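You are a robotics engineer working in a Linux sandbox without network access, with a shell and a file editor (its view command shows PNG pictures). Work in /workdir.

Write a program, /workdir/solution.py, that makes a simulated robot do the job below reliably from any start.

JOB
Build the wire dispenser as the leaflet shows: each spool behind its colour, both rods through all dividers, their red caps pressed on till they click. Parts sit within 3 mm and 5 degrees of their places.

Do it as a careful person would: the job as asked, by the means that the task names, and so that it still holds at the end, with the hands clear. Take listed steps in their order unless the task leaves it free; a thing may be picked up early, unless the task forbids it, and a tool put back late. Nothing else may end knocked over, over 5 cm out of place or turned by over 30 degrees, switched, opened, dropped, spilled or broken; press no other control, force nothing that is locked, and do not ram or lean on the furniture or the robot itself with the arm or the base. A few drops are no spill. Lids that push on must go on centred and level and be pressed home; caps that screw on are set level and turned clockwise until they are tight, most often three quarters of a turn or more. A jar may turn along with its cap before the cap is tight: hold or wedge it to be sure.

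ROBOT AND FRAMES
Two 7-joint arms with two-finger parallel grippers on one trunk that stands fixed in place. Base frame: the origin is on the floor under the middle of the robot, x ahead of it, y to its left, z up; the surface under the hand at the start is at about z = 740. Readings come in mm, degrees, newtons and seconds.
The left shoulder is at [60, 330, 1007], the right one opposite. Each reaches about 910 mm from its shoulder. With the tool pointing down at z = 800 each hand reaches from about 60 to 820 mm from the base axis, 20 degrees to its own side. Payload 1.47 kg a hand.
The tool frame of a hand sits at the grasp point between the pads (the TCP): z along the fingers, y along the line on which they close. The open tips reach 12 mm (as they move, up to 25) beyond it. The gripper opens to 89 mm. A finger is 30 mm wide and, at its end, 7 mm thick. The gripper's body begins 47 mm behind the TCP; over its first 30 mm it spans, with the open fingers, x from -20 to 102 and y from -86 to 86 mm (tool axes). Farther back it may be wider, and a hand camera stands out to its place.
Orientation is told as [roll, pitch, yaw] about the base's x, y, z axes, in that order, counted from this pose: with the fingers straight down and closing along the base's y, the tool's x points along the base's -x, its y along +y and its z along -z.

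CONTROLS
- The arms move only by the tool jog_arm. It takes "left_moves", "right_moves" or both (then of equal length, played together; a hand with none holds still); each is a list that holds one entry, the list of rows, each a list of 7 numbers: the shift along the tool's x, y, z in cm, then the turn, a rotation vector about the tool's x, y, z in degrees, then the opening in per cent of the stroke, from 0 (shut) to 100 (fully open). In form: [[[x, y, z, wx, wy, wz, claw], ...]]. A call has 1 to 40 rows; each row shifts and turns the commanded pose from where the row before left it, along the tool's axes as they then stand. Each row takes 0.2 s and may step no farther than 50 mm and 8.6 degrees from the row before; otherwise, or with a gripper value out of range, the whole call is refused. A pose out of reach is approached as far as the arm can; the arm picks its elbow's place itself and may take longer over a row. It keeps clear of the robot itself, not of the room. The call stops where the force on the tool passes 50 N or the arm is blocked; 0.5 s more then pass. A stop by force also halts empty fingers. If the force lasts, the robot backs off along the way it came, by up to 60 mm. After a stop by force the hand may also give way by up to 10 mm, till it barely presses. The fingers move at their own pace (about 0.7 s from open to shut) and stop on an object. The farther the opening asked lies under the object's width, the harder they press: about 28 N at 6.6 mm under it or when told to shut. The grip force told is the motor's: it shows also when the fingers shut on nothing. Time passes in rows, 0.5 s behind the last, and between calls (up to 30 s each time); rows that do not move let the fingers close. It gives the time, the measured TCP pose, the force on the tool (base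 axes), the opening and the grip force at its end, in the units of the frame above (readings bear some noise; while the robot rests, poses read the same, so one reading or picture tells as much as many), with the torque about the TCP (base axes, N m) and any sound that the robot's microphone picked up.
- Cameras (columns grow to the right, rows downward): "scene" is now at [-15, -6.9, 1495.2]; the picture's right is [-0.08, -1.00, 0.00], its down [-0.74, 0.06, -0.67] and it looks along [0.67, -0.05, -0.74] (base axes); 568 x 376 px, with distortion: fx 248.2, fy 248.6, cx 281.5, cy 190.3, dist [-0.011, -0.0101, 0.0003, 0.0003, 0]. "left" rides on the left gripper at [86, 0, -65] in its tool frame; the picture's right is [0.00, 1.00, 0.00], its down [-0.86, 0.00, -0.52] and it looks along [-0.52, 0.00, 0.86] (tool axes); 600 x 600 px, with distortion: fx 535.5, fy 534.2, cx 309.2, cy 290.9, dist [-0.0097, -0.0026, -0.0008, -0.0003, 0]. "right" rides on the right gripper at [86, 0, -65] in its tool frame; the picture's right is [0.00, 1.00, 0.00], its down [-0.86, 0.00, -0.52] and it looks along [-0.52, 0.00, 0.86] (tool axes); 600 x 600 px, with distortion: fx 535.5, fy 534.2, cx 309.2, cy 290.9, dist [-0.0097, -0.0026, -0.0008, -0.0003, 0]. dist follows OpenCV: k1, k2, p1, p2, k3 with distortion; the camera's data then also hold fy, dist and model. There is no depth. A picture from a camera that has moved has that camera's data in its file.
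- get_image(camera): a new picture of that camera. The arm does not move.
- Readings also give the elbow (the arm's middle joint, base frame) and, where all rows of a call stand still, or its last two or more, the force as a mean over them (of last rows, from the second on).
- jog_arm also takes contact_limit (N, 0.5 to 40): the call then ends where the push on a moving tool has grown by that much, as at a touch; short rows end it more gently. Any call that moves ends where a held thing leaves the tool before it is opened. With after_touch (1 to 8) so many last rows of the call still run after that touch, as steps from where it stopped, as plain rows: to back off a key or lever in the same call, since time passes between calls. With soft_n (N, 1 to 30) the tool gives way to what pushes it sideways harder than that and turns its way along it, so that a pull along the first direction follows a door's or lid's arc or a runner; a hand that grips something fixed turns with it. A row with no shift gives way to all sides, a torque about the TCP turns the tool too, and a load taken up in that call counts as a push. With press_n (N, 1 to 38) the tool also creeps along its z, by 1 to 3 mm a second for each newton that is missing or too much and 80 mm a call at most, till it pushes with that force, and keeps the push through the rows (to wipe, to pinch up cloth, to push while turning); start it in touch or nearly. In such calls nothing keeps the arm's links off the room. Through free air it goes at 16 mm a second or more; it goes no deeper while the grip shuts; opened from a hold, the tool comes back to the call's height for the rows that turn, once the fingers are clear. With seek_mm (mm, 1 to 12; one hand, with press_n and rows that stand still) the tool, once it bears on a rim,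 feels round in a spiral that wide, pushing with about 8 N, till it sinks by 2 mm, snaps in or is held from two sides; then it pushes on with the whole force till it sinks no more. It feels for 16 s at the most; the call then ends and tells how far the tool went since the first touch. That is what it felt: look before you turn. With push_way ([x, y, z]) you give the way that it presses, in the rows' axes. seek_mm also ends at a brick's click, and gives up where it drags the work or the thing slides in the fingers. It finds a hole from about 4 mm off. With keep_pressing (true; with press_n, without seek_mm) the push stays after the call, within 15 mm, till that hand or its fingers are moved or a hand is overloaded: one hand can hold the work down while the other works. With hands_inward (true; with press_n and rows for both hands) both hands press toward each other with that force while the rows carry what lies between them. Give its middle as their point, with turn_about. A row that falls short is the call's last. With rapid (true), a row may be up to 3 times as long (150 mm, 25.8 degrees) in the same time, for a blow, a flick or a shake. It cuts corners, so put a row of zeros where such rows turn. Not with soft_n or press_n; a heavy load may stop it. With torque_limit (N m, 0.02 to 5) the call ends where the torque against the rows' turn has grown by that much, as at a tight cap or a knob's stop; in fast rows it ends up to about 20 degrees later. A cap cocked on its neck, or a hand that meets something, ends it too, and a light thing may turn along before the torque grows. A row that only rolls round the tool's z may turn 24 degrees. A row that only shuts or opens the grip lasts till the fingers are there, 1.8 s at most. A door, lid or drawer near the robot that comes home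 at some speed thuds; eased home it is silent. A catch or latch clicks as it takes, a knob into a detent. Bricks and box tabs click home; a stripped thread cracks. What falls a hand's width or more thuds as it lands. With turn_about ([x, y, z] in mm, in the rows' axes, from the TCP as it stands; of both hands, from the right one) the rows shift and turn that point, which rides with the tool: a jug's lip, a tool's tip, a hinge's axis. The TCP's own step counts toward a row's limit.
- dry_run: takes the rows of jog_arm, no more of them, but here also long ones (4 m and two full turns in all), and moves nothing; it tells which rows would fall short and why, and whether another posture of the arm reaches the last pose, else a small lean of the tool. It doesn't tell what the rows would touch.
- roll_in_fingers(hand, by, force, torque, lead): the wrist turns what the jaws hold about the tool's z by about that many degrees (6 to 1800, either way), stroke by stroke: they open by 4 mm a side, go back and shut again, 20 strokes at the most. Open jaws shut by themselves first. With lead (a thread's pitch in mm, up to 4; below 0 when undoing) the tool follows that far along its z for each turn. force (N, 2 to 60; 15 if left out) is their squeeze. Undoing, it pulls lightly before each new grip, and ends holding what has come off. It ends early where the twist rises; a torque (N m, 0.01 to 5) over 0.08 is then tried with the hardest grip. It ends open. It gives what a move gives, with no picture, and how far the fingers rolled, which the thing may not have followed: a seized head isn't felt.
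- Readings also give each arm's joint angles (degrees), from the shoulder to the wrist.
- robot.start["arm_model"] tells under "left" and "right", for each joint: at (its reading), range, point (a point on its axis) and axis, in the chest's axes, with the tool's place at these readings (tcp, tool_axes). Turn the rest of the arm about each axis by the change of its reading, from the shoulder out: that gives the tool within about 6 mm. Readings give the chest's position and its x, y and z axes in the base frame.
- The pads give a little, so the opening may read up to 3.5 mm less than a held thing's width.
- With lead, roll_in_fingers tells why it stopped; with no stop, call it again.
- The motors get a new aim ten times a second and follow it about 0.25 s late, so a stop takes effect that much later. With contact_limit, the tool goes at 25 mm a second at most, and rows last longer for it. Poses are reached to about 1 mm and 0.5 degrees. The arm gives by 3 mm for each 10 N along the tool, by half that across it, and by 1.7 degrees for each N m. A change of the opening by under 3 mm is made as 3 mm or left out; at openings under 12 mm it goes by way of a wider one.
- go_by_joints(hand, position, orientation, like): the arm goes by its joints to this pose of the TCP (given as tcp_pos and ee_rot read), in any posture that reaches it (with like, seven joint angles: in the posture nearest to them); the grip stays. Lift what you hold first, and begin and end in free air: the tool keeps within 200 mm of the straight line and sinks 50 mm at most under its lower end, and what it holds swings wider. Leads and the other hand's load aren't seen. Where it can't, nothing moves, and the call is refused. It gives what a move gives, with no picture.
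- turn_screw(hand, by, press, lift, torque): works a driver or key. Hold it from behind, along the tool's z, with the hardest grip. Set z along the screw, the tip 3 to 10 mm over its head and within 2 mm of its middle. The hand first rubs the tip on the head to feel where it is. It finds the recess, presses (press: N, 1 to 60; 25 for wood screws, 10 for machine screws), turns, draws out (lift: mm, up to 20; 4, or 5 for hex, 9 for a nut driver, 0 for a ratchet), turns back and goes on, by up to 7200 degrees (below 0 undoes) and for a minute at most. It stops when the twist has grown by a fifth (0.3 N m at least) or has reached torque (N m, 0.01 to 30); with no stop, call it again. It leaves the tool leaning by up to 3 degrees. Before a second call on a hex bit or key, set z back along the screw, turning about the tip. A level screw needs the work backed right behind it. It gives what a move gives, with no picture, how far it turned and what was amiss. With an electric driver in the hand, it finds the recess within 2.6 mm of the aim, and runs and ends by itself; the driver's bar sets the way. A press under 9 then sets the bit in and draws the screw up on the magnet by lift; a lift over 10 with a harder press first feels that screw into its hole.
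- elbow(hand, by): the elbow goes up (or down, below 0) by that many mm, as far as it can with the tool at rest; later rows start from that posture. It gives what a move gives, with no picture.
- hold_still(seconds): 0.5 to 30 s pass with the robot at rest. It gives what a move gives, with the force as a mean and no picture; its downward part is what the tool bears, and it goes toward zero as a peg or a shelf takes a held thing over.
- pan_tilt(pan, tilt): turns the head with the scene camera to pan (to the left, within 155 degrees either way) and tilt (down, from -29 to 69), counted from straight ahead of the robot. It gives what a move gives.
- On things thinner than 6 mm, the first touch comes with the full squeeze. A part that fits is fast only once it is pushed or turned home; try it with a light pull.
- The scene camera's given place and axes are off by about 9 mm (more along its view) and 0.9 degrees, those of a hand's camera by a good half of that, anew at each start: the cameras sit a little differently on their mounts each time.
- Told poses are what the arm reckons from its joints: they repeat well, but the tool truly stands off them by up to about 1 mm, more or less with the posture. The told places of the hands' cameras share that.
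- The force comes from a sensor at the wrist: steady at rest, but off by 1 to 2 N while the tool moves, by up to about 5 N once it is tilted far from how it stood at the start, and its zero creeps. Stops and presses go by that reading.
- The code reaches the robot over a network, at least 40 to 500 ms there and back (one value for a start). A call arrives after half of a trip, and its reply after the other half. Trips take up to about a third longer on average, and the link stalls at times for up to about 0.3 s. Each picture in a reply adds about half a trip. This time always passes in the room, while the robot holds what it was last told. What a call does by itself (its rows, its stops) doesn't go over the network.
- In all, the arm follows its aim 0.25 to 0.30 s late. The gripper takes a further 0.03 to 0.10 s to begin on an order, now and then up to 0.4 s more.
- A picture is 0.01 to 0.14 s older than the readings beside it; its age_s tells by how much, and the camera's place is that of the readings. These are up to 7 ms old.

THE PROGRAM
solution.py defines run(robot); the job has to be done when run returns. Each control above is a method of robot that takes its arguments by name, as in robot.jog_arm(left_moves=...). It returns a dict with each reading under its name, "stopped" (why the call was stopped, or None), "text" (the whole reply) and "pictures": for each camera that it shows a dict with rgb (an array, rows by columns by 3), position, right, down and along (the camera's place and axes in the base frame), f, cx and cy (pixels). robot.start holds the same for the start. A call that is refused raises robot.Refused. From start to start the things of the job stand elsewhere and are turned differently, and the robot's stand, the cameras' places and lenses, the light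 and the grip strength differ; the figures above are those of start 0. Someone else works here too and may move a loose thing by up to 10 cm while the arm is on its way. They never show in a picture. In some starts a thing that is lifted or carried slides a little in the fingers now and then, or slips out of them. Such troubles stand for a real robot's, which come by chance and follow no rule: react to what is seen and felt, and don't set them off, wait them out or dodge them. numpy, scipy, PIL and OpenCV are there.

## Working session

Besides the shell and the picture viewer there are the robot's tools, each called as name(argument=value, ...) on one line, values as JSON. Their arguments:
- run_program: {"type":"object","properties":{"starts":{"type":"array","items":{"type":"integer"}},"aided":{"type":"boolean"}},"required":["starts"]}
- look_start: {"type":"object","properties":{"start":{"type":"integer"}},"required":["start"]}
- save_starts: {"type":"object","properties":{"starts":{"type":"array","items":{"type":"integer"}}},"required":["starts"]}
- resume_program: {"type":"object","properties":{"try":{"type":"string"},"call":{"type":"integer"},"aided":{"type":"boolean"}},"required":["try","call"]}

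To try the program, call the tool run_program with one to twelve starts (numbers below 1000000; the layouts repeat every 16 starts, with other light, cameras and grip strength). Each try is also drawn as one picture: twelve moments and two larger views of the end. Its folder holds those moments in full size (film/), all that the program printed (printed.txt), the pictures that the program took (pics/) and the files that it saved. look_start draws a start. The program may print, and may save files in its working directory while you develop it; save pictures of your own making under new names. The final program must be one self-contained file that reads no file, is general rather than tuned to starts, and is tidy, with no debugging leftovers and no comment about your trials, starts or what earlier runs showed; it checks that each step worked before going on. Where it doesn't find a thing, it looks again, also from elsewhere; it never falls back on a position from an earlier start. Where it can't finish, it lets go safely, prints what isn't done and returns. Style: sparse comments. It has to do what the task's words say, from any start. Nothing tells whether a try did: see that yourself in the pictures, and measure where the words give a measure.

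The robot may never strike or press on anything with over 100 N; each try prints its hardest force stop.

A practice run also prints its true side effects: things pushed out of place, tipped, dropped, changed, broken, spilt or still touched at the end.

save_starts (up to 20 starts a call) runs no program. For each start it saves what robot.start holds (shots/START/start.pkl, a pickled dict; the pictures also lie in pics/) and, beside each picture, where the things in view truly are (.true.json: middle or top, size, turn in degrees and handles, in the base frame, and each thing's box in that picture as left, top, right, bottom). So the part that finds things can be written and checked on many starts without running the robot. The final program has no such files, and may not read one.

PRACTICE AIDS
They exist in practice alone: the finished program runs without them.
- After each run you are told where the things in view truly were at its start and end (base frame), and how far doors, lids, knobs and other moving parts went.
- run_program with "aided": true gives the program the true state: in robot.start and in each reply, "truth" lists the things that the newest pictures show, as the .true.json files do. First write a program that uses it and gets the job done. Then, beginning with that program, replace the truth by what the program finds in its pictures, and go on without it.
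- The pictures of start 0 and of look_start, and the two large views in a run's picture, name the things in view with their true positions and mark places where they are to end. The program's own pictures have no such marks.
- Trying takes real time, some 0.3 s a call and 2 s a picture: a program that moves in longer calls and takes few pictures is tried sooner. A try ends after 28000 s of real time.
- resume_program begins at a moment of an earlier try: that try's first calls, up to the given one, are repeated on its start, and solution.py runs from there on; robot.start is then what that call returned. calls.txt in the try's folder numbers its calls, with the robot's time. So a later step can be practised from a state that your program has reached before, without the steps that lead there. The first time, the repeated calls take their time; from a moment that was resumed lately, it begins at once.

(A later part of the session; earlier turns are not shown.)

```bash
cd /workdir && cat src/50_arm.py src/60_bench.py
```

```text
# ---------------------------------------------------------------- arms

class Chain:
    """An arm's kinematics. The robot follows a path with the least joint motion, and so does this."""

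    def __init__(self, model, chest):
        self.zero, self.range = np.array(model['at']), np.array(model['range'])
        self.points, self.axes = apply(chest, model['point']), unit(np.array(model['axis'])) @ chest[:3, :3].T
        self.home = chest @ frame(model['tcp'], np.array(model['tool_axes']).T)

    def forward(self, joints):
        turns = Rotation.from_rotvec(self.axes * (joints - self.zero)[:, None], degrees=True).as_matrix()
        T, points, axes = np.eye(4), [], []
        for point, axis, R in zip(self.points, self.axes, turns):
            points.append(apply(T, point))
            axes.append(T[:3, :3] @ axis)
            T = T @ frame(point - R @ point, R)
        pose = T @ self.home
        jacobian = np.vstack([np.radians(np.cross(axes, pose[:3, 3] - points)).T, np.transpose(axes)])
        return pose, points[3], jacobian

    def toward(self, joints, goal):
        for _ in range(3):
            pose, _, jacobian = self.forward(joints)
            error = np.r_[goal[:3, 3] - pose[:3, 3], offset(goal @ inv(pose))[3:]]
            joints = joints + np.clip(np.linalg.pinv(jacobian) @ error, -25, 25)
        return joints

    def swivel(self, joints, way):
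        """Postures with the same tool pose, in small steps of the elbow one way round."""
        pose, last, out = self.forward(joints)[0], None, []
        for _ in range(12):
            spare = np.linalg.svd(self.forward(joints)[2])[2][-1]
            last = spare * (way if last is None else np.sign(spare @ last))
            joints = self.toward(joints + 12 * last, pose)
            out.append(joints)
        return out


class Arm:
    def __init__(self, rig, name):
        self.rig, self.name = rig, name
        self.side = 1 if name == 'left' else -1
        self.chain = Chain(rig.last['arm_model'][name], frame(rig.last['chest position'], np.transpose(rig.last['chest axes'])))
        self.claw = 0.0 if self.read('grip_force') > 10 else min(self.opening, STROKE)
        self.mount, self.gains = np.eye(4), np.ones(3)
        self.shape = self.held = self.width = None
        self.take_aim(self.pose)

    def read(self, what):
        return self.rig.last[f'{self.name}_{what}']

    @property
    def pose(self):
        R = Rotation.from_euler('xyz', self.read('ee_rot'), degrees=True).as_matrix()
        return frame(self.read('tcp_pos'), R) @ DOWN

    @property
    def joints(self):
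        return np.array(self.read('joint angles'), float)

    @property
    def opening(self):
        return self.read('opening')

    @property
    def force(self):
        return np.array(self.read('ft_force'), float)

    def take_aim(self, pose):
        # The yaw is kept unwrapped, on the side of the wrist's end stop where the wrist now is.
        guess = self.side * (180 + self.joints[6])
        self.aim, self.yaw = pose, guess + wrap(heading(pose @ DOWN) - guess)

    def reaches(self, pose, slack=0.0):
        axis = pose[:3, 2]
        way = pose[:3, 3] - 247 * axis - self.chain.points[0]
        wrist = way - 76 * unit(way - axis * (way @ axis))
        return np.linalg.norm(wrist) < 636 - slack

    def path(self, goals, step):
        """Poses along straight legs through the goals, and the yaw at the end."""
        poses, yaw0 = [self.aim], self.yaw
        for goal in goals:
            start, yaw1 = poses[-1], yaw0 + wrap(heading(goal @ DOWN) - yaw0)
            if abs(yaw1 - yaw0) > 30:
                yaw1 = 180 * self.side + wrap(yaw1 - 180)
            tilt0, tilt1 = (offset(turn(z=-yaw) @ T @ DOWN)[3:] for yaw, T in ((yaw0, start), (yaw1, goal)))
            angle = np.hypot(yaw1 - yaw0, np.linalg.norm(tilt1 - tilt0))
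            count = int(max(apart(start, goal) / step, angle / min(8.0, max(2.0, step / 5.2)))) + 1
            poses += [shift(*(start[:3, 3] * (1 - t) + goal[:3, 3] * t)) @ turn(z=yaw0 * (1 - t) + yaw1 * t)
                      @ turn(*(tilt0 * (1 - t) + tilt1 * t)) @ DOWN for t in np.arange(1, count + 1) / count]
            yaw0 = yaw1
        return poses, yaw0

    def rows(self, path):
        moves = [offset(inv(a) @ b) for a, b in zip(path, path[1:])]
        return [[*map(float, m[:3] / 10), *map(float, m[3:]), float(self.claw / STROKE * 100)] for m in moves]

    def move(self, *goals, opening=None, step=42.0, touch=None, rest=2):
        """Straight legs through the goals. Returns whether the hand got there without a stop."""
        if opening is not None:
            self.claw = opening
        path, self.yaw = self.path(goals, step)
        path += path[-1:] * rest
        rows, limit = self.rows(path), {'contact_limit': touch} if touch else {}
        for first in range(0, len(rows), 40):
            reply = self.rig.call('jog_arm', **{f'{self.name}_moves': [rows[first:first + 40]]}, **limit)
            stopped = reply['stopped'] or 'out of reach' in reply['text']
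            if stopped:
                self.resume(path[first:first + 41], "row's line" in reply['text'])
            if self.shape and self.opening < self.width - 2.5:
                raise Slipped(self)
            if stopped:
                return False
        self.aim = path[-1]
        if goals and np.linalg.norm(self.force) < 3.5:
            if apart(self.aim, self.pose) > 3:
                log('  SHORT', offset(inv(self.aim) @ self.pose)) #dbg
                self.take_aim(self.pose)
                return False
            self.aim = self.aim @ nudge(0.25 * bool(rest) * offset(inv(self.aim) @ self.pose))
        return True

    def resume(self, path, on_line):
        here = self.pose
        nearest = min(range(1, len(path)), key=lambda i: apart(path[i], here) + apart(path[i - 1], here)
                      - apart(path[i], path[i - 1]) + np.linalg.norm(offset(inv(path[i]) @ here)[3:]))
        a, b = path[nearest - 1], path[nearest]
        if on_line and apart(a, b) > 0.01:
            way = unit(b[:3, 3] - a[:3, 3])
            here = frame(a[:3, 3] + way * (way @ (here[:3, 3] - a[:3, 3])), b[:3, :3])
        self.take_aim(here)

    def go(self, *goals, **options):
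        if self.move(*goals, **options):
            return
        if self.rig.last['stopped'] or apart(self.aim, goals[-1]) > 8 or not self.move(goals[-1], **options):
            raise Trouble(f'the {self.name} hand did not get where it was sent')

    def grip(self, opening):
        self.move(opening=opening, rest=3)

    def strain(self, joints, path):
        """How far the elbow would stray, or a joint near its stop, along this path; below 0 is fine."""
        worst = -np.inf
        for pose in path:
            joints = self.chain.toward(joints, pose)
            room = np.minimum(joints - self.chain.range[:, 0], self.chain.range[:, 1] - joints)
            worst = max(worst, self.side * self.chain.forward(joints)[1][1] - ELBOW_OUT[self.name],
                        abs(joints[2]) - 45, 4 * (8 - room.min()))
        return worst

    def mind_elbow(self, path):
        """Swings the elbow first, if this path would carry it toward the wall or a joint's stop."""
        now = self.strain(self.joints, path)
        if now <= 0:
            return
        swings = [postures[:n + 1] for postures in (self.chain.swivel(self.joints, way) for way in (1, -1))
                  for n in range(len(postures))]
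        best, swing = min(((self.strain(s[-1], path) + len(s), s) for s in swings), key=lambda s: s[0])
        log('  elbow', self.name, round(now), '->', round(best), len(swing), swing[-1].round()) #dbg
        if best > now - 3:
            return
        angles = Rotation.from_matrix((self.aim @ DOWN)[:3, :3]).as_euler('xyz', degrees=True)
        for like in swing[::-3][::-1]:
            try:
                self.rig.call('go_by_joints', hand=self.name, position=self.aim[:3, 3].tolist(),
                              orientation=angles.tolist(), like=like.tolist())
            except self.rig.robot.Refused:
                log('  refused') #dbg
                break
        self.take_aim(self.pose)

    def travel(self, goal, clear_z=0.0, opening=None):
        """Up to clear_z, across, and down to the goal."""
        up, over = self.aim.copy(), goal.copy()
        up[2, 3], over[2, 3] = max(up[2, 3], clear_z), max(over[2, 3], clear_z)
        if apart(up, self.aim) > 1:
            self.go(up, rest=0)
        across = self.path([over], 40)[0][1:]
        legs = [across[first:first + 7] for first in range(0, len(across), 7)]
        if apart(over, goal) > 1:
            legs[-1].append(goal)
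        for leg in legs:
            self.mind_elbow(leg)
            self.go(*leg, opening=opening, rest=2 * (leg is legs[-1]))

    def look(self):
        picture = self.rig.robot.get_image(camera=self.name)['pictures'][self.name]
        solids = [s for arm in self.rig.arms for s in hand_solid(arm.pose, arm.opening)]
        return View(picture, self.mount, self.gains, solids)

    def viewpoint(self, target, distance, yaw=180.0, slant=0.0, roll=0.0):
        """A tool pose whose camera looks at target; slant 0 is straight down, more looks past the fingers."""
        eye = np.array([86.0, 0, -65]) + distance * np.array([-0.517, 0, 0.856])
        way = unit((np.asarray(target) - self.chain.points[0]) * (1, 1, 0))
        for swing in range(0, 45, 4):
            R = turn(*(swing * np.cross(way, (0, 0, 1)))) @ turn(z=yaw) @ turn(x=roll) @ tool(0, 31 - slant)
            pose = shift(*(np.asarray(target) - R[:3, :3] @ eye)) @ R
            if self.reaches(pose, 10):
                return pose
        raise Trouble(f'the {self.name} hand cannot reach a place to look from')


class Rig:
    def __init__(self, robot):
        self.robot, self.last, self.clicks = robot, robot.start, 0
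        self.arms = [Arm(self, 'left'), Arm(self, 'right')]

    def call(self, name, **arguments):
        self.last = getattr(self.robot, name)(**arguments)
        self.clicks += any(word in str(self.last.get('heard')) for word in ('click', 'snap'))
        return self.last

    def together(self, goals, step, rest=2):
        """Moves both hands in one call. Returns whether it ran without a stop."""
        count = int(max(apart(arm.aim, goal) for arm, goal in zip(self.arms, goals)) / step) + 1
        moves = {}
        for arm, goal in zip(self.arms, goals):
            way = offset(inv(arm.aim) @ goal)
            path = [arm.aim @ nudge(way * min(n / count, 1)) for n in range(count + rest + 1)]
            moves[f'{arm.name}_moves'] = [arm.rows(path)]
        stopped = self.call('jog_arm', **moves)['stopped']
        for arm, goal in zip(self.arms, goals):
            arm.take_aim(arm.pose if stopped else goal)
        return not stopped


# ---------------------------------------------------------------- the bench: looking, picking, aligning

class Bench:
    def __init__(self, robot):
        self.rig = Rig(robot)
        self.left, self.right = self.rig.arms
        self.base = shift(600, 0, TABLE_Z + BASE_H)
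        self.colours = None
        self.placed = {}
        self.sighted = {}
        self.dropped_at = None

    @property
    def table_z(self):
        return self.base[2, 3] - BASE_H

    @property
    def parts(self):
        return [(BASE, np.eye(4)), *self.placed.values()]

    def other(self, arm):
        return self.right if arm is self.left else self.left

    def clear_z(self, arm, below=0.0):
        return self.base[2, 3] + TOP + 50 + below

    def park(self, arm):
        spot = shift(460, arm.side * np.clip(arm.side * self.base[1, 3] + 320, 260, 440), self.table_z + 280)
        if apart(arm.aim, spot) > 30:
            arm.travel(spot @ tool(180, 15), self.clear_z(arm))

    def send(self, arm, goal, opening=None):
        """Travels there, with the other hand parked if it is in the way."""
        way = np.linspace(arm.aim[:2, 3], goal[:2, 3], 12)
        if np.linalg.norm(way - self.other(arm).aim[:2, 3], axis=1).min() < 290:
            self.park(self.other(arm))
        arm.travel(goal, self.clear_z(arm), opening)

    def look_at(self, arm, target, distance, yaw=180.0, slant=0.0, roll=0.0):
        self.send(arm, arm.viewpoint(target, distance, yaw, slant, roll), None if arm.shape else STROKE)
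        return arm.look()

    def wake(self):
        for arm in self.rig.arms:
            arm.travel(frame((460, 260 * arm.side, TABLE_Z + 280), arm.aim[:3, :3]), self.clear_z(arm))
        for arm in self.rig.arms:
            arm.travel(shift(*arm.aim[:3, 3]) @ tool(180, 15), opening=STROKE)

    def sweep(self, first):
        """Views of the whole table, beginning near first, each by the nearer free hand."""
        spots = [(x, y) for x in (620, 400) for y in self.base[1, 3] + np.arange(-330, 331, 220)]
        for x, y in [first, *sorted(spots, key=lambda s: np.hypot(*np.subtract(s, first)))]:
            arm = self.left if y > -30 else self.right
            arm = self.other(arm) if arm.shape else arm
            try:
                view = self.look_at(arm, (x, y, self.table_z + 20), 400)
            except Trouble:
                continue
            yield view

    def find_base(self):
        loaded = [(shape, pose) for shape, pose in self.placed.values()]
        for view in self.sweep(self.base[:2, 3]):
            pose = base_in(view, self.base[2, 3], loaded)
            if pose is not None:
                self.base = level(shift(z=self.base[2, 3] - pose[2, 3]) @ pose)
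                log('base found', offset(self.base)) #dbg
                return
        raise Trouble('the base was not found')

    def calibrate(self, arm):
        """Finds how the camera really sits on the hand, from several views of the empty base."""
        views, poses = [], []
        for y, yaw, slant, roll, distance in ((0, 180, 0, 0, 270), (0, 180, 30, 0, 240), (25, 115, 12, 0, 270),
                                              (0, 180, 10, -22, 260), (-25, 245, 12, 0, 270), (0, 180, -18, 0, 260)):
            view = self.look_at(arm, apply(self.base, (0, y * arm.side, 0)), distance, yaw * arm.side, slant,
                                roll * arm.side)
            pose = base_in(view, self.base[2, 3])
            if pose is not None:
                views.append(view)
                poses.append(pose)
        result = calibrate(views, poses) if len(views) >= 4 else None
        if result is None:
            raise BaseLost(f'the {arm.name} camera could not be checked against the base')
        arm.mount, self.base = result
        arm.gains = arm.gains * white_gains(views[0], self.base)
        log('mount', arm.name, len(views), offset(arm.mount), 'base', offset(self.base), arm.gains) #dbg

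    def register(self, view, solids=()):
        """Moves the view into the base's frame, by the assembly as it shows there."""
        pose, share = search(Group(self.parts, (BASE, DIVIDER)), [view], self.base,
                             [(4, 1.3), (4, 1.3), (0, 1), (0, 1), (0, 1), (1, 1)], (3, 3, 0.7, 0.15, 0.15, 1), solids, 1)
        log('   register', offset(inv(self.base) @ pose), round(share, 2)) #dbg
        if share < 0.5:
            raise BaseLost('the base is not where it was')
        self.base = level(shift(z=self.base[2, 3] - pose[2, 3]) @ pose)
        view.move_by(inv(pose))
        return view

    def station(self, arm, target, yaw, slant, distance=290.0):
        """A viewpoint given in the base's frame."""
        return arm.viewpoint(apply(self.base, target), distance, heading(self.base) + yaw, slant)

    def in_assembly(self, pose):
        x, y, z = (inv(self.base) @ pose)[:3, 3]
        return abs(x) < 66 and abs(y) < 116

    def prepare(self):
        self.wake()
        for arm in (self.right, self.left):
            for _ in range(4):
                try:
                    if arm is self.right or _:
                        self.find_base()
                    self.calibrate(arm)
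                    break
                except BaseLost:
                    continue
            else:
                raise Trouble('the cameras could not be checked against the base')
        self.colours = tag_colours(self.view_of(self.left, (0, 0, 0), 260, 180, 15), np.eye(4))
        log('colours', self.colours) #dbg

    def view_of(self, arm, target, distance, yaw, slant, roll=0.0, solids=()):
        """A view of the assembly, in the base's frame."""
        view = self.look_at(arm, apply(self.base, target), distance, heading(self.base) + yaw, slant, roll)
        return self.register(view, [(self.base @ pose, lo, hi) for pose, lo, hi in solids])

    def hold(self, arm, shape, pose, grasp, width):
        """Goes down to the grasp, shuts, and checks the width of what the fingers met."""
        goal = pose @ grasp
        arm.go(shift(z=14) @ goal, step=12, rest=0)
        if not arm.move(goal, step=2.5, touch=5):
            short = arm.pose[2, 3] - goal[2, 3]
            arm.go(shift(z=1.2 if short < 3 else 50) @ arm.aim)
            if short >= 3:
                raise Trouble('the fingers met something on the way down')
        opening = arm.claw
        arm.grip(0.0)
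        if not width - 3.5 < arm.opening < width + 2:
            arm.grip(opening)
            arm.go(shift(z=50) @ arm.aim)
            raise Trouble('the fingers did not close on the part')
        arm.shape, arm.held, arm.width = shape, inv(arm.pose) @ pose, arm.opening

    def let_go(self, arm, opening, rise=45.0):
        arm.shape = arm.held = None
        arm.grip(opening)
        arm.go(shift(z=rise) @ arm.aim, step=15)

    def measure(self, arm, stations, spans, prior, own=True):
        """Finds how the part sits in the hand, relative to the base, from both hands' cameras."""
        watcher, views = self.other(arm), []
        for station in stations:
            goal = self.station(watcher, *station)
            if apart(watcher.aim, goal) > 12:
                watcher.travel(goal, self.clear_z(watcher), STROKE)
            views.append(self.register(watcher.look(), arm.shape.solid(arm.pose @ arm.held, 4)))
        if own:
            views.append(self.register(arm.look(), arm.shape.solid(arm.pose @ arm.held, 4)))
        guess, solids = self.load_at(arm), solids_of(self.parts)
        pose, share = search(arm.shape, views, guess, spans, prior, solids, 2)
        log('   held', offset(inv(guess) @ pose), 'at', offset(pose), [round(support(arm.shape, [v], pose, solids), 2) for v in views]) #dbg
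        keep('measure', views, arm.shape, pose, self.parts) #dbg
        if share < 0.5:
            raise Trouble('the held part is not where it should be')
        arm.held = inv(arm.pose) @ self.base @ pose

    def aim_for(self, arm, pose):
        return self.base @ pose @ inv(arm.held)

    def load_at(self, arm):
        return inv(self.base) @ arm.pose @ arm.held
```

```bash
cd /workdir && cat src/70_job.py; ls dev; cat dev/shim.py
```

```text
# ---------------------------------------------------------------- the steps of the leaflet

JIGGLE = [(0, 0), (0, 0), (1, 0), (-1, 0), (0, 1), (0, -1), (1, 1), (-1, -1), (1, -1), (-1, 1)]


def facing(pose, yaw):
    """The same part, turned by half a turn if that brings its heading nearer to yaw."""
    return pose @ turn(z=180) if abs(wrap(heading(pose) - yaw)) > 90 else pose


def pinch(point, yaw, lean, opening):
    """The tool pose, in a part's frame, that puts the fingertips at this point."""
    return shift(*point) @ tool(yaw, lean) @ shift(z=-tip_reach(opening))


def pusher(end, side):
    """Shut fingers whose edge touches this point of a rod's axis, from the left (1) or the right (-1)."""
    return pinch(np.add(end, (0, 15 * side, -8)), 180 + 90 * side, 0, 0)


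class Step:
    """One part on its way to its seat, which is given in the base's frame."""
    least_lean = 0

    def __init__(self, bench, name, seat, hand):
        self.bench, self.name, self.seat = bench, name, seat
        self.arm = getattr(bench, hand)
        self.watcher = bench.other(self.arm)

    def wanted(self, found):
        return True

    def candidates(self):
        """Parts of this kind: those sighted before, then whatever a sweep of the table shows."""
        bench = self.bench
        known = bench.sighted.setdefault(self.shape, [])
        first = apply(bench.base, (*self.stock, 0)) if bench.dropped_at is None else bench.dropped_at
        views = bench.sweep(first[:2])
        while True:
            for found in sorted(known, key=lambda f: apart(f[0], bench.base)):
                if self.wanted(found):
                    known[:] = [other for other in known if other is not found]
                    yield found[0]
            view = next(views, None)
            if view is None:
                return
            known[:] = [found for found in self.detect(view, bench.table_z) if not bench.in_assembly(found[0])]
            log('sighted', [(offset(f[0])[[0, 1, 2, 5]].round(1).tolist(), round(f[1], 2), *f[2:]) for f in known]) #dbg

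    def grasp_for(self, pose):
        for lean in range(self.least_lean, 33, 2):
            grasp = pinch(self.point, self.yaw, lean, self.width)
            places = pose, self.bench.base @ self.seat
            if all(self.arm.reaches(shift(z=rise) @ at @ grasp, 4) for at in places for rise in (0, 100)):
                return grasp
        raise Trouble('the part is out of reach')

    def approach(self, pose):
        """Checks the part from above and again from the hover; returns its pose and the grasp."""
        bench, arm = self.bench, self.arm
        at = pose @ self.grasp_for(pose)
        views = [bench.look_at(arm, apply(at, (0, 0, 25)), 230, heading(at @ DOWN), 8)]
        pose, share = self.refit(views, pose, 8)
        log('  near', offset(pose), round(share, 2)) #dbg
        if share < 0.55:
            raise Trouble('the part is not where it was seen')
        grasp = self.grasp_for(pose)
        if apart(pose, bench.base) > 200:
            self.watcher.travel(bench.station(self.watcher, *self.stations[0]), bench.clear_z(self.watcher), STROKE)
        arm.travel(shift(z=45) @ pose @ grasp, opening=self.width + 11)
        views.append(arm.look())
        pose, _ = self.refit(views, pose, 3)
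        shares = [support(self.shape, [view], pose, self.hiding(pose)) for view in views]
        log('  hover', offset(pose), np.round(shares, 2)) #dbg
        keep('approach', views, self.shape, pose, []) #dbg
        if min(shares) < 0.4:
            raise Trouble('the part is not where it was seen')
        return level(pose), grasp

    def hiding(self, pose):
        return []

    def fetch(self):
        for pose in self.candidates():
            try:
                pose, grasp = self.approach(self.upright(pose))
            except Trouble as trouble:
                log('  !', trouble) #dbg
                continue
            self.bench.dropped_at = None
            self.bench.hold(self.arm, self.shape, pose, grasp, self.width)
            self.arm.go(shift(z=18) @ self.arm.aim, step=6, rest=0)
            return
        raise Trouble('the part was not found')

    def upright(self, pose):
        return facing(level(pose), heading(self.bench.base))

    def at(self, x=0.0, y=0.0, z=0.0):
        """The tool pose that holds the part so far off its seat."""
        return self.bench.aim_for(self.arm, self.seat @ shift(x, y, z))

    def off_seat(self):
        return (inv(self.seat) @ self.bench.load_at(self.arm))[:3, 3]

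    def measure(self):
        self.bench.measure(self.arm, self.stations, self.spans, self.prior, own=self.shape is not ROD)

    def seen_near_seat(self, views, middle, spans, prior, shape=None):
        """The part's offset from its seat, or None if it does not show there."""
        solids = solids_of(self.bench.parts)
        pose, share = search(shape or self.shape, views, self.seat @ shift(*middle), spans, prior, solids, 3)
        log('   seated', offset(inv(self.seat) @ pose), round(share, 2)) #dbg
        keep('seated', views, shape or self.shape, pose, self.bench.parts) #dbg
        return offset(inv(self.seat) @ pose) if share > 0.55 else None


class DividerStep(Step):
    shape, width, point, yaw, least_lean, stock = DIVIDER, 8, (0, 0, DIVIDER_H - 17), 180, 10, (60, 290)
    detect, refit = staticmethod(upright_dividers), staticmethod(upright_divider)
    spans, prior = [(4, 2), (0, 1), (4, 2), (0, 1), (4, 2), (0, 1)], (4, 1.5, 4, 0.5, 4, 0.7)

    def __init__(self, bench, slot):
        super().__init__(bench, f'divider {slot + 1}', shift(0, SLOTS[slot], -SLOT_DEPTH), 'left')
        self.stations = [((0, SLOTS[slot], 35), 90, 54, 300)]

    def hiding(self, pose):
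        return lower_part(pose)

    def insert(self):
        arm = self.arm
        arm.travel(self.at(z=SLOT_DEPTH + 22), self.bench.clear_z(arm, 58))
        self.measure()
        for dx, dy in 0.7 * np.array(JIGGLE):
            arm.go(self.at(z=SLOT_DEPTH + 5), step=8)
            self.measure()
            arm.go(self.at(dx, dy, SLOT_DEPTH + 2.5), step=1.5)
            log('   entry', self.off_seat()) #dbg
            if arm.move(self.at(dx, dy, SLOT_DEPTH - 5), step=1.2, touch=9, rest=1):
                arm.move(self.at(z=-2), step=1.5, touch=6, rest=1)
            log('   ended', self.off_seat()) #dbg
            if self.off_seat()[2] < 3:
                return self.bench.let_go(arm, 19)
        raise Trouble('the divider does not go into its slot')

    def done(self):
        view = self.bench.view_of(self.arm, apply(self.seat, (0, 0, 60)), 220, 180, 22, -8, DIVIDER.solid(self.seat, 3))
        off = self.seen_near_seat([view], (0, 0, 4), [(0, 1), (1, 1), (4, 2), (2, 2), (0, 1), (0, 1)], (1, 1, 5, 2, 2, 0.5))
        return off is not None and np.linalg.norm(off[:3]) < 2.5 and np.linalg.norm(off[3:]) < 4.5


class SpoolStep(Step):
    shape, width, point, yaw, least_lean, stock = SPOOL, 25, (0, 0, 16), 180, 6, (60, -290)
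    detect, refit = staticmethod(rolling_spools), staticmethod(rolling_spool)
    spans, prior = [(4, 2), (0, 1), (4, 2), (0, 1), (0, 1), (0, 1)], (4, 1.5, 4, 0.5, 0.01, 0.7)

    def __init__(self, bench, bay):
        self.colour = bench.colours[bay]
        super().__init__(bench, f'the {self.colour} spool', shift(0, BAYS[bay], AXLE_Z), 'right')
        self.stations = [((0, BAYS[bay], 70), 270, 54, 300)]

    def wanted(self, found):
        return found[2] == self.colour

    def insert(self):
        arm, bench, rim = self.arm, self.bench, TOP + 25 - AXLE_Z
        arm.travel(self.at(z=rim + 14), bench.clear_z(arm, 30))
        self.measure()
        for dx, dy in 0.7 * np.array(JIGGLE):
            arm.go(self.at(z=rim + 3), step=8)
            self.measure()
            start = self.at(0, dx or dy, rim)
            arm.go(start, step=1.5)
            log('   entry', self.off_seat()) #dbg
            # The fingers are wider than the bay: they stop just over the dividers, and the notches do the rest.
            tips = apply(start, [(x, 0, tip_reach(25)) for x in (-15, 15)])[:, 2].min()
            end = shift(z=bench.base[2, 3] + TOP + 1.0 - tips) @ start
            if arm.move(shift(z=-14) @ start, step=1.2, touch=3, rest=1):
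                arm.move(end, step=2.5, touch=3)
            log('   ended', self.off_seat()) #dbg
            if arm.pose[2, 3] - end[2, 3] < 4:
                return bench.let_go(arm, 36)
        raise Trouble('the spool does not go into its notches')

    def done(self):
        view = self.bench.view_of(self.arm, self.seat[:3, 3], 220, 180, 28, 0, SPOOL.solid(self.seat))
        off = self.seen_near_seat([view], (0, 0, 8), [(0, 1), (1, 1), (10, 2), (0, 1), (0, 1), (0, 1)], (0.5, 1, 8, 1.5, 0.01, 1))
        return off is not None and abs(off[2]) < 2.8 and wire_colour(view, self.seat @ nudge(off)) == self.colour


class RodStep(Step):
    shape, width, point, yaw, stock = ROD, 6, (0, 70, -7), 90, (-70, -290)
    detect, refit = staticmethod(lying_rods), staticmethod(lying_rod)
    spans, prior = [(1, 1), (4, 2), (3, 1), (2, 0.5), (0, 1), (0, 1)], (2, 4, 4, 3, 0.01, 0.7)

    def __init__(self, bench, x):
        super().__init__(bench, f"the {'rear' if x > 0 else 'front'} rod", shift(x, -OUTER - END_PLAY, HOLE_Z - 0.4), 'right')
        self.stations = [((x, -OUTER - 35, HOLE_Z), 270, 45, 300), ((x, -OUTER - 35, HOLE_Z), 310, 52, 300)]

    def upright(self, pose):
        return level(pose)

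    def insert(self):
        arm, bench = self.arm, self.bench
        arm.travel(self.at(y=-35 - SHAFT), self.at()[2, 3])
        arm.go(self.at(y=-16 - SHAFT), step=10)
        self.measure()
        for dx, dz in 1.5 * np.array(JIGGLE):
            arm.go(self.at(y=-7 - SHAFT), step=8)
            self.stations.reverse()
            self.measure()
            self.watcher.travel(bench.station(self.watcher, (0, 20, HOLE_Z), 270, 45))
            arm.go(self.at(dx, -3 - SHAFT, dz), step=1.5)
            log('   entry', self.off_seat()) #dbg
            if arm.move(self.at(dx, 12 - SHAFT, dz), step=1.5, touch=3, rest=1):
                arm.move(self.at(y=94 - SHAFT), step=2.5, touch=3)
            log('   ended', self.off_seat()) #dbg
            out = -self.off_seat()[1]
            if out < SHAFT - 84:
                bench.let_go(arm, 16, 30)
                return self.push_home(out)
        raise Trouble('the rod does not go into its holes')

    def behind_head(self, out):
        return self.bench.base @ pusher(apply(self.seat, (0, -HEAD - out, 0)), -1)

    def push_home(self, out):
        arm, start = self.arm, self.behind_head(out + 9)
        arm.travel(shift(z=22) @ start, start[2, 3] + 35, 0.0)
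        arm.go(start, step=4, touch=4)
        if arm.move(self.behind_head(5), step=3, touch=5):
            arm.move(self.behind_head(0), step=1.5, touch=4)
        back = shift(*(-7 * self.bench.base[:3, 1])) @ arm.aim
        arm.go(back, shift(z=45) @ back, step=10)

    def done(self):
        view = self.bench.view_of(self.arm, apply(self.seat, (0, -10, 0)), 220, 180, 10, 0, ROD.solid(self.seat))
        off = self.seen_near_seat([view], (0, -8, 0), [(1, 1), (10, 1), (0, 1), (0, 1), (0, 1), (0, 1)], (0.7, 5, 0.7, 0.2, 0.01, 0.2), ROD_HEAD)
        return off is not None and abs(off[1]) < 2.8


class CapStep(Step):
    shape, width, point, yaw, stock = CAP, 16, (0, 9, -3.5), 270, (-60, 270)
    detect, refit = staticmethod(lying_caps), staticmethod(lying_cap)
    spans, prior = [(1, 1), (3, 1), (3, 1), (6, 3), (0, 1), (0, 1)], (1.5, 3, 3, 2, 0.01, 0.7)

    def __init__(self, bench, rod):
        super().__init__(bench, f'the cap of {rod.name}', rod.seat @ shift(y=SHAFT - BORE + CAP_L / 2), 'left')
        self.rod, self.clicked = rod, False
        self.stations = [(apply(self.seat, (0, -8, 0)), 90, 45, 300)]

    def approach(self, pose):
        view = self.bench.look_at(self.arm, pose[:3, 3], 190, 180, 5)
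        near = [found[0] for found in lying_caps(view, self.bench.table_z) if apart(found[0], pose) < 20]
        if not near:
            raise Trouble('the cap is not where it was seen')
        return super().approach(self.upright(near[0]))

    def insert(self):
        arm, bench, tip = self.arm, self.bench, BORE
        arm.travel(self.at(y=tip + 14), self.at()[2, 3])
        self.measure()
        arm.go(self.at(y=tip + 6), step=4)
        self.measure()
        backing = self.rod.behind_head(9)
        self.watcher.travel(shift(z=22) @ backing, backing[2, 3] + 35, 0.0)
        self.watcher.go(backing, step=4, touch=4)
        self.watcher.move(self.rod.behind_head(0), step=1.5, touch=3)
        for dx, dz in 1.2 * np.array(JIGGLE):
            arm.go(self.at(dx, tip + 3, dz), step=1.5)
            log('   entry', self.off_seat()) #dbg
            if arm.move(self.at(dx, tip - 5, dz), step=1.0, touch=3):
                arm.move(self.at(y=0), step=1.0, touch=3)
            out = self.off_seat()[1]
            log('   ended', self.off_seat(), arm.force, self.watcher.force) #dbg
            if out < 4.5:
                bench.let_go(arm, 26, 30)
                return self.press(out)
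        raise Trouble('the cap does not go onto its rod')

    def press(self, out):
        """One hand pushes the cap and the other the rod's head, so that the loose base bears nothing."""
        bench, rig, along = self.bench, self.bench.rig, self.bench.base[:3, 1]
        ends = [bench.base @ pusher(apply(self.seat, (0, CAP_L / 2 + out, 0)), 1), self.rod.behind_head(0)]
        start = shift(*(8 * along)) @ ends[0]
        self.arm.travel(shift(z=22) @ start, start[2, 3] + 30, 0.0)
        self.arm.go(start, step=4, touch=4)
        self.arm.move(ends[0], step=1.5, touch=3)
        clicks = rig.clicks
        for _ in range(30):
            force = max(abs(arm.force @ along) for arm in rig.arms)
            if rig.clicks > clicks or force > 45:
                break
            drift = (self.watcher.pose[:3, 3] - ends[1][:3, 3]) @ along
            goals = []
            for arm, end in zip(rig.arms, ends):
                error = offset(inv(end) @ arm.pose) * (0, 1, 1, 1, 1, 1)
                inward = arm.side * (2.5 if force < 38 else 1.2) + 0.6 * drift
                goals.append(shift(*(-inward * along)) @ arm.aim @ nudge(-0.7 * error))
            moved = rig.together(goals, 1.5)
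            log('   press', [a.force for a in rig.arms], [offset(inv(e) @ a.pose) for a, e in zip(rig.arms, ends)], rig.clicks - clicks) #dbg
            if not moved:
                break
        self.clicked = rig.clicks > clicks
        clear = [shift(*(5 * arm.side * along)) @ end for arm, end in zip(rig.arms, ends)]
        rig.together(clear, 4)
        rig.together([shift(z=50) @ pose for pose in clear], 12)

    def done(self):
        view = self.bench.view_of(self.arm, self.seat[:3, 3], 200, 180, 10, 0, CAP.solid(self.seat))
        off = self.seen_near_seat([view], (0, 4, 0), [(1, 1), (8, 1), (0, 1), (0, 1), (0, 1), (0, 1)], (1, 5, 0.7, 1, 0.01, 1))
        return off is not None and self.clicked and abs(off[1]) < 2.8


def steps_for(bench):
    rods = [RodStep(bench, x) for x in (HOLE_X, -HOLE_X)]
    return [*(DividerStep(bench, slot) for slot in range(len(SLOTS))), *(SpoolStep(bench, bay) for bay in range(len(BAYS))),
            *rods, *(CapStep(bench, rod) for rod in rods)]


def carry_out(bench, step):
    for attempt in range(3):
        try:
            if not step.arm.shape:
                if attempt and step.done():
                    return
                step.fetch()
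            step.insert()
            if step.done():
                return
            raise Trouble('not seated')
        except Slipped as trouble:
            log('  !!', trouble, step.arm.pose[:3, 3]) #dbg
            print('SLIP', step.name, step.arm.pose[:3, 3].round()) #dbg
            bench.dropped_at = step.arm.pose[:3, 3]
            bench.sighted.clear()
            bench.let_go(step.arm, step.width + 11)
            for yaw, slant in ((180, 0), (180, 25), (130, 20)): bench.look_at(step.arm, (*bench.dropped_at[:2], 760), 330, yaw * step.arm.side, slant) #dbg
        except Trouble as trouble:
            log('  !!', repr(trouble)) #dbg
            print('TROUBLE', step.name, trouble) #dbg
            step.arm.move(shift(z=50) @ step.arm.aim)
    raise Trouble(f'{step.name} could not be put in')


def run(robot):
    bench = Bench(robot)
    if restore(bench): bench.prepare = lambda: None #dbg
    bench.prepare()
    for step in steps_for(bench):
        if step.name not in bench.placed:
            snapshot(bench, step.name) #dbg
            carry_out(bench, step)
            bench.placed[step.name] = step.shape, step.seat
    for arm in bench.rig.arms:
        bench.park(arm)
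base.py
cal.py
cal0.pkl
cal_007_start0.pkl
cal_007_start3.pkl
cal_007_start6.pkl
e1.py
e2.py
e3.py
e4.py
hr.py
km.py
lg.sh
m1.py
mont.py
rec.py
shim.py
sol.py
t1.py
t10.py
t11.py
t12.py
t13.py
t14.py
t2.py
t20.py
t21.py
t22.py
t23.py
t24.py
t25.py
t3.py
t4.py
t5.py
t6.py
t7.py
t8.py
t9.py
vis.py
x_drop.py
x_rodviews.py

# ---- development shim
import pickle as _pk, time as _time
_LOG = open('log.txt', 'w')
np.set_printoptions(precision=2, suppress=True, linewidth=170)
def log(*a): print(' '.join(str(x) for x in a).replace('np.float64', ''), file=_LOG, flush=True)
_SH = dict(BASE=BASE, DIVIDER=DIVIDER, SPOOL=SPOOL, ROD=ROD, CAP=CAP); _NM = {v: k for k, v in _SH.items()}
_STATE = globals().get('_STATE')
def snapshot(job, *tag):
    n = job.rig.robot.n; log('==', *tag, 'call', n)
    st = dict(n=n, model=job.rig.robot.start['arm_model'], job={k: v for k, v in vars(job).items() if k not in ('rig', 'left', 'right', 'placed', 'sighted')},
              placed={k: (_NM[s], p) for k, (s, p) in job.placed.items()},
              arms=[{k: (_NM.get(v) if k == 'shape' else v) for k, v in vars(a).items() if k not in ('rig', 'chain')} for a in job.rig.arms], last={k: v for k, v in job.rig.last.items() if k != 'pictures'})
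    _pk.dump(st, open(f'state_{n}.pkl', 'wb'))
def restore(job):
    if not _STATE: return False
    vars(job).update(_STATE['job']); job.placed = {k: (_SH[s], p) for k, (s, p) in _STATE['placed'].items()}
    for a, d in zip(job.rig.arms, _STATE['arms']):
        vars(a).update(d); a.shape = _SH.get(a.shape)
        if _STATE['at'] != _STATE['n']: a.take_aim(a.pose); a.claw = 0.0 if a.read('grip_force') > 10 else min(a.opening, STROKE)
    return True
_KEPT = [0]
def keep(tag, views, shape, pose, parts):
    _KEPT[0] += 1; ims = []
    for v in views:
        im = (np.clip(v.rgb / np.percentile(v.rgb, 99.5), 0, 1) ** 0.75 * 255).astype(np.uint8)
        for sh, at, so, good in ([(Group(parts, (BASE, DIVIDER)), np.eye(4), shape.solid(pose, 3), (0, 255, 255))] if parts else []) + [(shape, pose, solids_of(parts), (0, 255, 0))]:
            P, T = visible_edges(sh, v, at, so)
            if not len(P): continue
            _, _, found, off = find_edges(sh, v, at, P, T, 3)
            for q, ok in zip(v.project(apply(at, P)), found & (abs(off) < 1.3)):
                cv2.circle(im, tuple(int(c) for c in np.round(q * 16)), 14, good if ok else (255, 0, 255), -1, cv2.LINE_AA, 4)
        ims.append(im)
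    cv2.imwrite(f'k{_KEPT[0]:03d}_{tag}.jpg', np.hstack(ims)[..., ::-1], [cv2.IMWRITE_JPEG_QUALITY, 88]); log(f'      k{_KEPT[0]:03d}')
class _Rec:
    def __init__(s, robot):
        s._r = robot; s.start = robot.start; s.Refused = robot.Refused; s.n = 0; s.pics = 0
        
        if _STATE: s.start = dict(_STATE['last'], **{k: v for k, v in robot.start.items() if k != 'pictures'}); s.start['arm_model'] = _STATE['model']; s.n = _STATE['at']
        s._f = open('replies.pkl', 'wb'); s._dump('start', {}, s.start)
    def _dump(s, name, kw, r):
        r = dict(r)
        if r.get('pictures'): r['pictures'] = {c: {k: v for k, v in p.items() if k != 'rgb'} for c, p in r['pictures'].items()}
        _pk.dump((name, kw, r), s._f); s._f.flush()
    def __getattr__(s, name):
        def f(**kw):
            r = getattr(s._r, name)(**kw); s.n += 1; s._dump(name, kw, r)
            if name == 'get_image':
                s.pics += 1; log(f'  #{s.n} pic {s.pics}', kw['camera'])
            elif 'time_s' in r:
                for h in ('left', 'right'):
                    if h + '_moves' in kw or kw.get('hand') == h:
                        ex = [l for l in r['text'].split('\n') if not l.startswith(('left_', 'right_', 'chest', 'head', 'time_s', 'stops so')) and 'joints allow' not in l]
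                        log(f'  #{s.n} {h[0]}', r[h+'_tcp_pos'], r[h+'_ee_rot'], 'F', r[h+'_ft_force'], 'op', r[h+'_opening'], r[h+'_grip_force'], 'elb', [int(x) for x in r[h+'_elbow']], 'j7', int(r[h+'_joint angles'][6]), 't', r['time_s'], ' | '.join(ex)[:230])
            return r
        return f
_run = run
def run(robot):
    try: _run(_Rec(robot))
    except Exception as e:
        import traceback; log(traceback.format_exc()); print('FAILED', repr(e))
        if not isinstance(e, Trouble): raise
```

```bash
cd /workdir && cat dev/rec.py dev/hr.py dev/km.py dev/lg.sh dev/x_drop.py dev/x_rodviews.py dev/t21.py; ls runs runs/012_start16 | head -120 | tr '\n' ' '
```

```text
import pickle, glob, json, cv2, numpy as np
import sol
from sol import *
np.set_printoptions(precision=2, suppress=True, linewidth=170)
def replies(run):
    out=[]; f=open(f'/workdir/runs/{run}/replies.pkl','rb')
    while True:
        try: out.append(pickle.load(f))
        except EOFError: break
    files=[x for x in sorted(glob.glob(f'/workdir/runs/{run}/pics/*.png'), key=lambda s:int(s.split('/')[-1].split('_')[0])) if '/000_' not in x]
    pics=[r for n,k,r in out if n=='get_image']
    for r,fn in zip(pics, files[len(files)-len(pics):]):
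        for p in r['pictures'].values(): p['file']=fn
    return out
def withrgb(p):
    p=dict(p); p['rgb']=cv2.imread(p['file'])[...,::-1].copy(); return p
def toolpose(r,h): return frame(r[h+'_tcp_pos'],Rotation.from_euler('xyz',r[h+'_ee_rot'],degrees=True).as_matrix())@DOWN
def shots(run):
    out=[]; last=None
    for n,k,r in replies(run):
        if n=='get_image': out.append((k['camera'],r['pictures'][k['camera']],last))
        elif 'time_s' in r: last=r
    return out
def view(shot,mount=np.eye(4),gains=np.ones(3)):
    c,p,r=shot
    return View(withrgb(p),mount,gains,[s for h in ('left','right') for s in hand_solid(toolpose(r,h),r[h+'_opening'])])
def show(v,items=(),solids=(),sc=1,crop=None):
    im=(np.clip(v.rgb/np.percentile(v.rgb,99.5),0,1)**0.75*255).astype(np.uint8)
    im=cv2.resize(im,None,fx=sc,fy=sc,interpolation=cv2.INTER_CUBIC)
    for shape,pose in items:
        P,T=visible_edges(shape,v,pose,solids)
        if not len(P): continue
        _,_,found,at=find_edges(shape,v,pose,P,T,3)
        for q,ok in zip(v.project(apply(pose,P)),found&(abs(at)<1.3)):
            x,y=np.round((q+.5)*sc-.5).astype(int); im[y:y+2,x:x+2]=(0,255,0) if ok else (255,0,255)
    if crop is not None:
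        c=(v.project(crop[0])*sc).astype(int); h=crop[1]; im=cv2.copyMakeBorder(im,h,h,h,h,0); c=np.clip(c,0,600*sc); im=im[c[1]:c[1]+2*h,c[0]:c[0]+2*h]
    return im
def sheet(ims,cols,f='/workdir/pics/m1.png',sc=1):
    ims=list(ims)
    while len(ims)%cols: ims.append(ims[0]*0)
    im=np.vstack([np.hstack(ims[i:i+cols]) for i in range(0,len(ims),cols)])
    if sc!=1: im=cv2.resize(im,None,fx=sc,fy=sc,interpolation=cv2.INTER_AREA)
    cv2.imwrite(f,im[...,::-1])
from rec import *
import re,sys
SH=dict(BASE=BASE,DIVIDER=DIVIDER,SPOOL=SPOOL,ROD=ROD,CAP=CAP)
def state(run,call):
    k=max(m for m in (int(f.split('_')[-1][:-4]) for f in glob.glob(f'/workdir/runs/{run}/state_*.pkl')) if m<=call)
    return pickle.load(open(f'/workdir/runs/{run}/state_{k}.pkl','rb'))
def events(run,word):
    pics=[];step=None
    for l in open(f'/workdir/runs/{run}/log.txt'):
        m=re.match(r'  #(\d+) pic (\d+)',l)
        if m: pics.append(int(m[2])-1); call=int(m[1])
        if l.startswith('=='): step=l[3:].split(' call')[0]
        if l.strip().startswith(word): yield step,call,list(pics),l.strip()
def sview(S,i,st):
    a=st['arms'][S[i][0]=='right']; return view(S[i],a['mount'],a['gains'])
def reg(v,st,solids=()):
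    parts=[(BASE,np.eye(4))]+[(SH[s],p) for s,p in st['placed'].values()]
    pose,share=search(Group(parts,(BASE,DIVIDER)),[v],st['job']['base'],[(4,1.3),(4,1.3),(0,1),(0,1),(0,1),(1,1)],(3,3,.7,.15,.15,1),solids,1)
    v.move_by(inv(pose)); return pose,parts
import sys,cv2,numpy as np,glob
# km.py run scale cols k-numbers...
run,sc,cols=sys.argv[1],float(sys.argv[2]),int(sys.argv[3]); ims=[]
for k in sys.argv[4:]:
    if k[0]=='p':
        f=glob.glob(f'/workdir/runs/{run}/pics/{int(k[1:]):03d}_*.png')[0]; im=cv2.imread(f); im=(np.clip(im/np.percentile(im,99.5),0,1)**0.75*255).astype(np.uint8); im=cv2.resize(im,(600,600))
    else: im=cv2.imread(glob.glob(f'/workdir/runs/{run}/k{int(k):03d}_*.jpg')[0])
    for x in range(0,im.shape[1],600):
        t=im[:,x:x+600].copy(); cv2.putText(t,k,(4,20),0,0.7,(0,255,255),2); ims.append(t)
while len(ims)%cols: ims.append(ims[0]*0)
im=np.vstack([np.hstack(ims[i:i+cols]) for i in range(0,len(ims),cols)])
cv2.imwrite('/workdir/pics/m1.png',cv2.resize(im,None,fx=sc,fy=sc,interpolation=cv2.INTER_AREA))
#!/bin/bash
# lg.sh run 'from' 'to' : compact log
sed -n "/$2/,/${3:-ZZZZ}/p" /workdir/runs/$1/log.txt | grep -v ' pic \|register\|^      k\|^sighted' | sed 's/ elb \[[^]]*\] j7 [-0-9]* t [0-9.]*//; s/the force on the tool changed by as much.*/TOUCH/; s/, / /g; s/hardest press of base trunk or arm so far/HP/' | cut -c1-${W:-200}
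def run(robot):
    import pickle
    b = Bench(robot); restore(b)
    rng = np.random.default_rng(int(abs(b.left.mount[0, 3]) * 1000)); data = []
    for step in steps_for(b):
        try:
            step.fetch(); arm = step.arm
            p = arm.aim.copy(); p[2, 3] = 937 if step.shape is DIVIDER else 900 if step.shape is SPOOL else 838
            arm.go(p)
            way = (b.base[:3, 3] - p[:3, 3]) * (1, 1, 0) * rng.uniform(0.1, 0.8) + np.r_[rng.normal(0, 15, 2), 0]
            arm.shape = arm.held = None
            goal = shift(*way) @ p @ turn(*rng.normal(0, 4, 3))
            path, arm.yaw = arm.path([goal], 30); rows = arm.rows(path)
            rows += [[0] * 6 + [60.0]] * 3
            for r in rows[-4:]: r[6] = 60.0
            b.rig.call('jog_arm', **{arm.name + '_moves': [rows]}); arm.claw = 0.6 * STROKE; arm.take_aim(arm.pose)
            b.rig.call('hold_still', seconds=2)
            at = arm.pose[:3, 3]; n = b.rig.robot.pics
            for yaw, slant in ((180, 5), (180, 28), (130, 22)): b.look_at(arm, (*at[:2], 760), 370, yaw * arm.side, slant)
            data.append((step.name, n, at)); pickle.dump(data, open('data.pkl', 'wb'))
        except Trouble as t: print(step.name, t)
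def run(robot):
    b = Bench(robot); restore(b)
    step = steps_for(b)[11]; step.fetch(); arm = step.arm
    for x in (0, -46):
        arm.travel(step.at(x=x, y=-16 - SHAFT), step.at()[2, 3])
        for yaw, slant in ((240, 45), (255, 42), (285, 42), (305, 45), (325, 48), (345, 52)):
            b.left.travel(b.station(b.left, (23 + x, -OUTER - 35, HOLE_Z), yaw, slant, 280), b.clear_z(b.left), STROKE); b.left.look()
from rec import *
import sys
S=shots(sys.argv[1]); sheet([show(view(S[int(i)-1])) for i in sys.argv[2:]],3,sc=0.8)
runs: 002_start1 003_start0 004_start0 005_start0 006_start0 007_start0 007_start11 007_start3 007_start6 008_start0 009_start11 009_start3 009_start4 009_start7 010_start11 010_start13 010_start2 010_start7 011_start11 012_start16 012_start17 012_start18 012_start19 012_start20 012_start21 012_start22 012_start23 012_start24 012_start25 012_start26 012_start27 013_start16 014_start21 015_start27  runs/012_start16: calls.txt film film.png k001_approach.jpg k002_measure.jpg k003_measure.jpg k004_seated.jpg k005_approach.jpg k006_measure.jpg k007_measure.jpg k008_seated.jpg k009_approach.jpg k010_measure.jpg k011_measure.jpg k012_seated.jpg k013_approach.jpg k014_measure.jpg k015_measure.jpg k016_seated.jpg k017_approach.jpg k018_measure.jpg k019_measure.jpg k020_seated.jpg k021_approach.jpg k022_measure.jpg k023_measure.jpg k024_seated.jpg k025_approach.jpg k026_measure.jpg k027_measure.jpg k028_seated.jpg k029_approach.jpg k030_measure.jpg k031_measure.jpg k032_seated.jpg k033_approach.jpg k034_measure.jpg k035_measure.jpg k036_seated.jpg k037_approach.jpg k038_measure.jpg k039_measure.jpg k040_seated.jpg k041_approach.jpg k042_measure.jpg k043_measure.jpg k044_seated.jpg k045_approach.jpg k046_measure.jpg k047_measure.jpg k048_measure.jpg k049_measure.jpg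 k050_seated.jpg k051_approach.jpg k052_measure.jpg k053_measure.jpg k054_seated.jpg k055_approach.jpg k056_measure.jpg k057_measure.jpg k058_seated.jpg k059_approach.jpg k060_measure.jpg k061_measure.jpg k062_seated.jpg log.txt pics printed.txt replies.pkl solution.py state_117.pkl state_144.pkl state_172.pkl state_200.pkl state_228.pkl state_263.pkl state_289.pkl state_317.pkl state_343.pkl state_369.pkl state_428.pkl state_471.pkl state_522.pkl 
```

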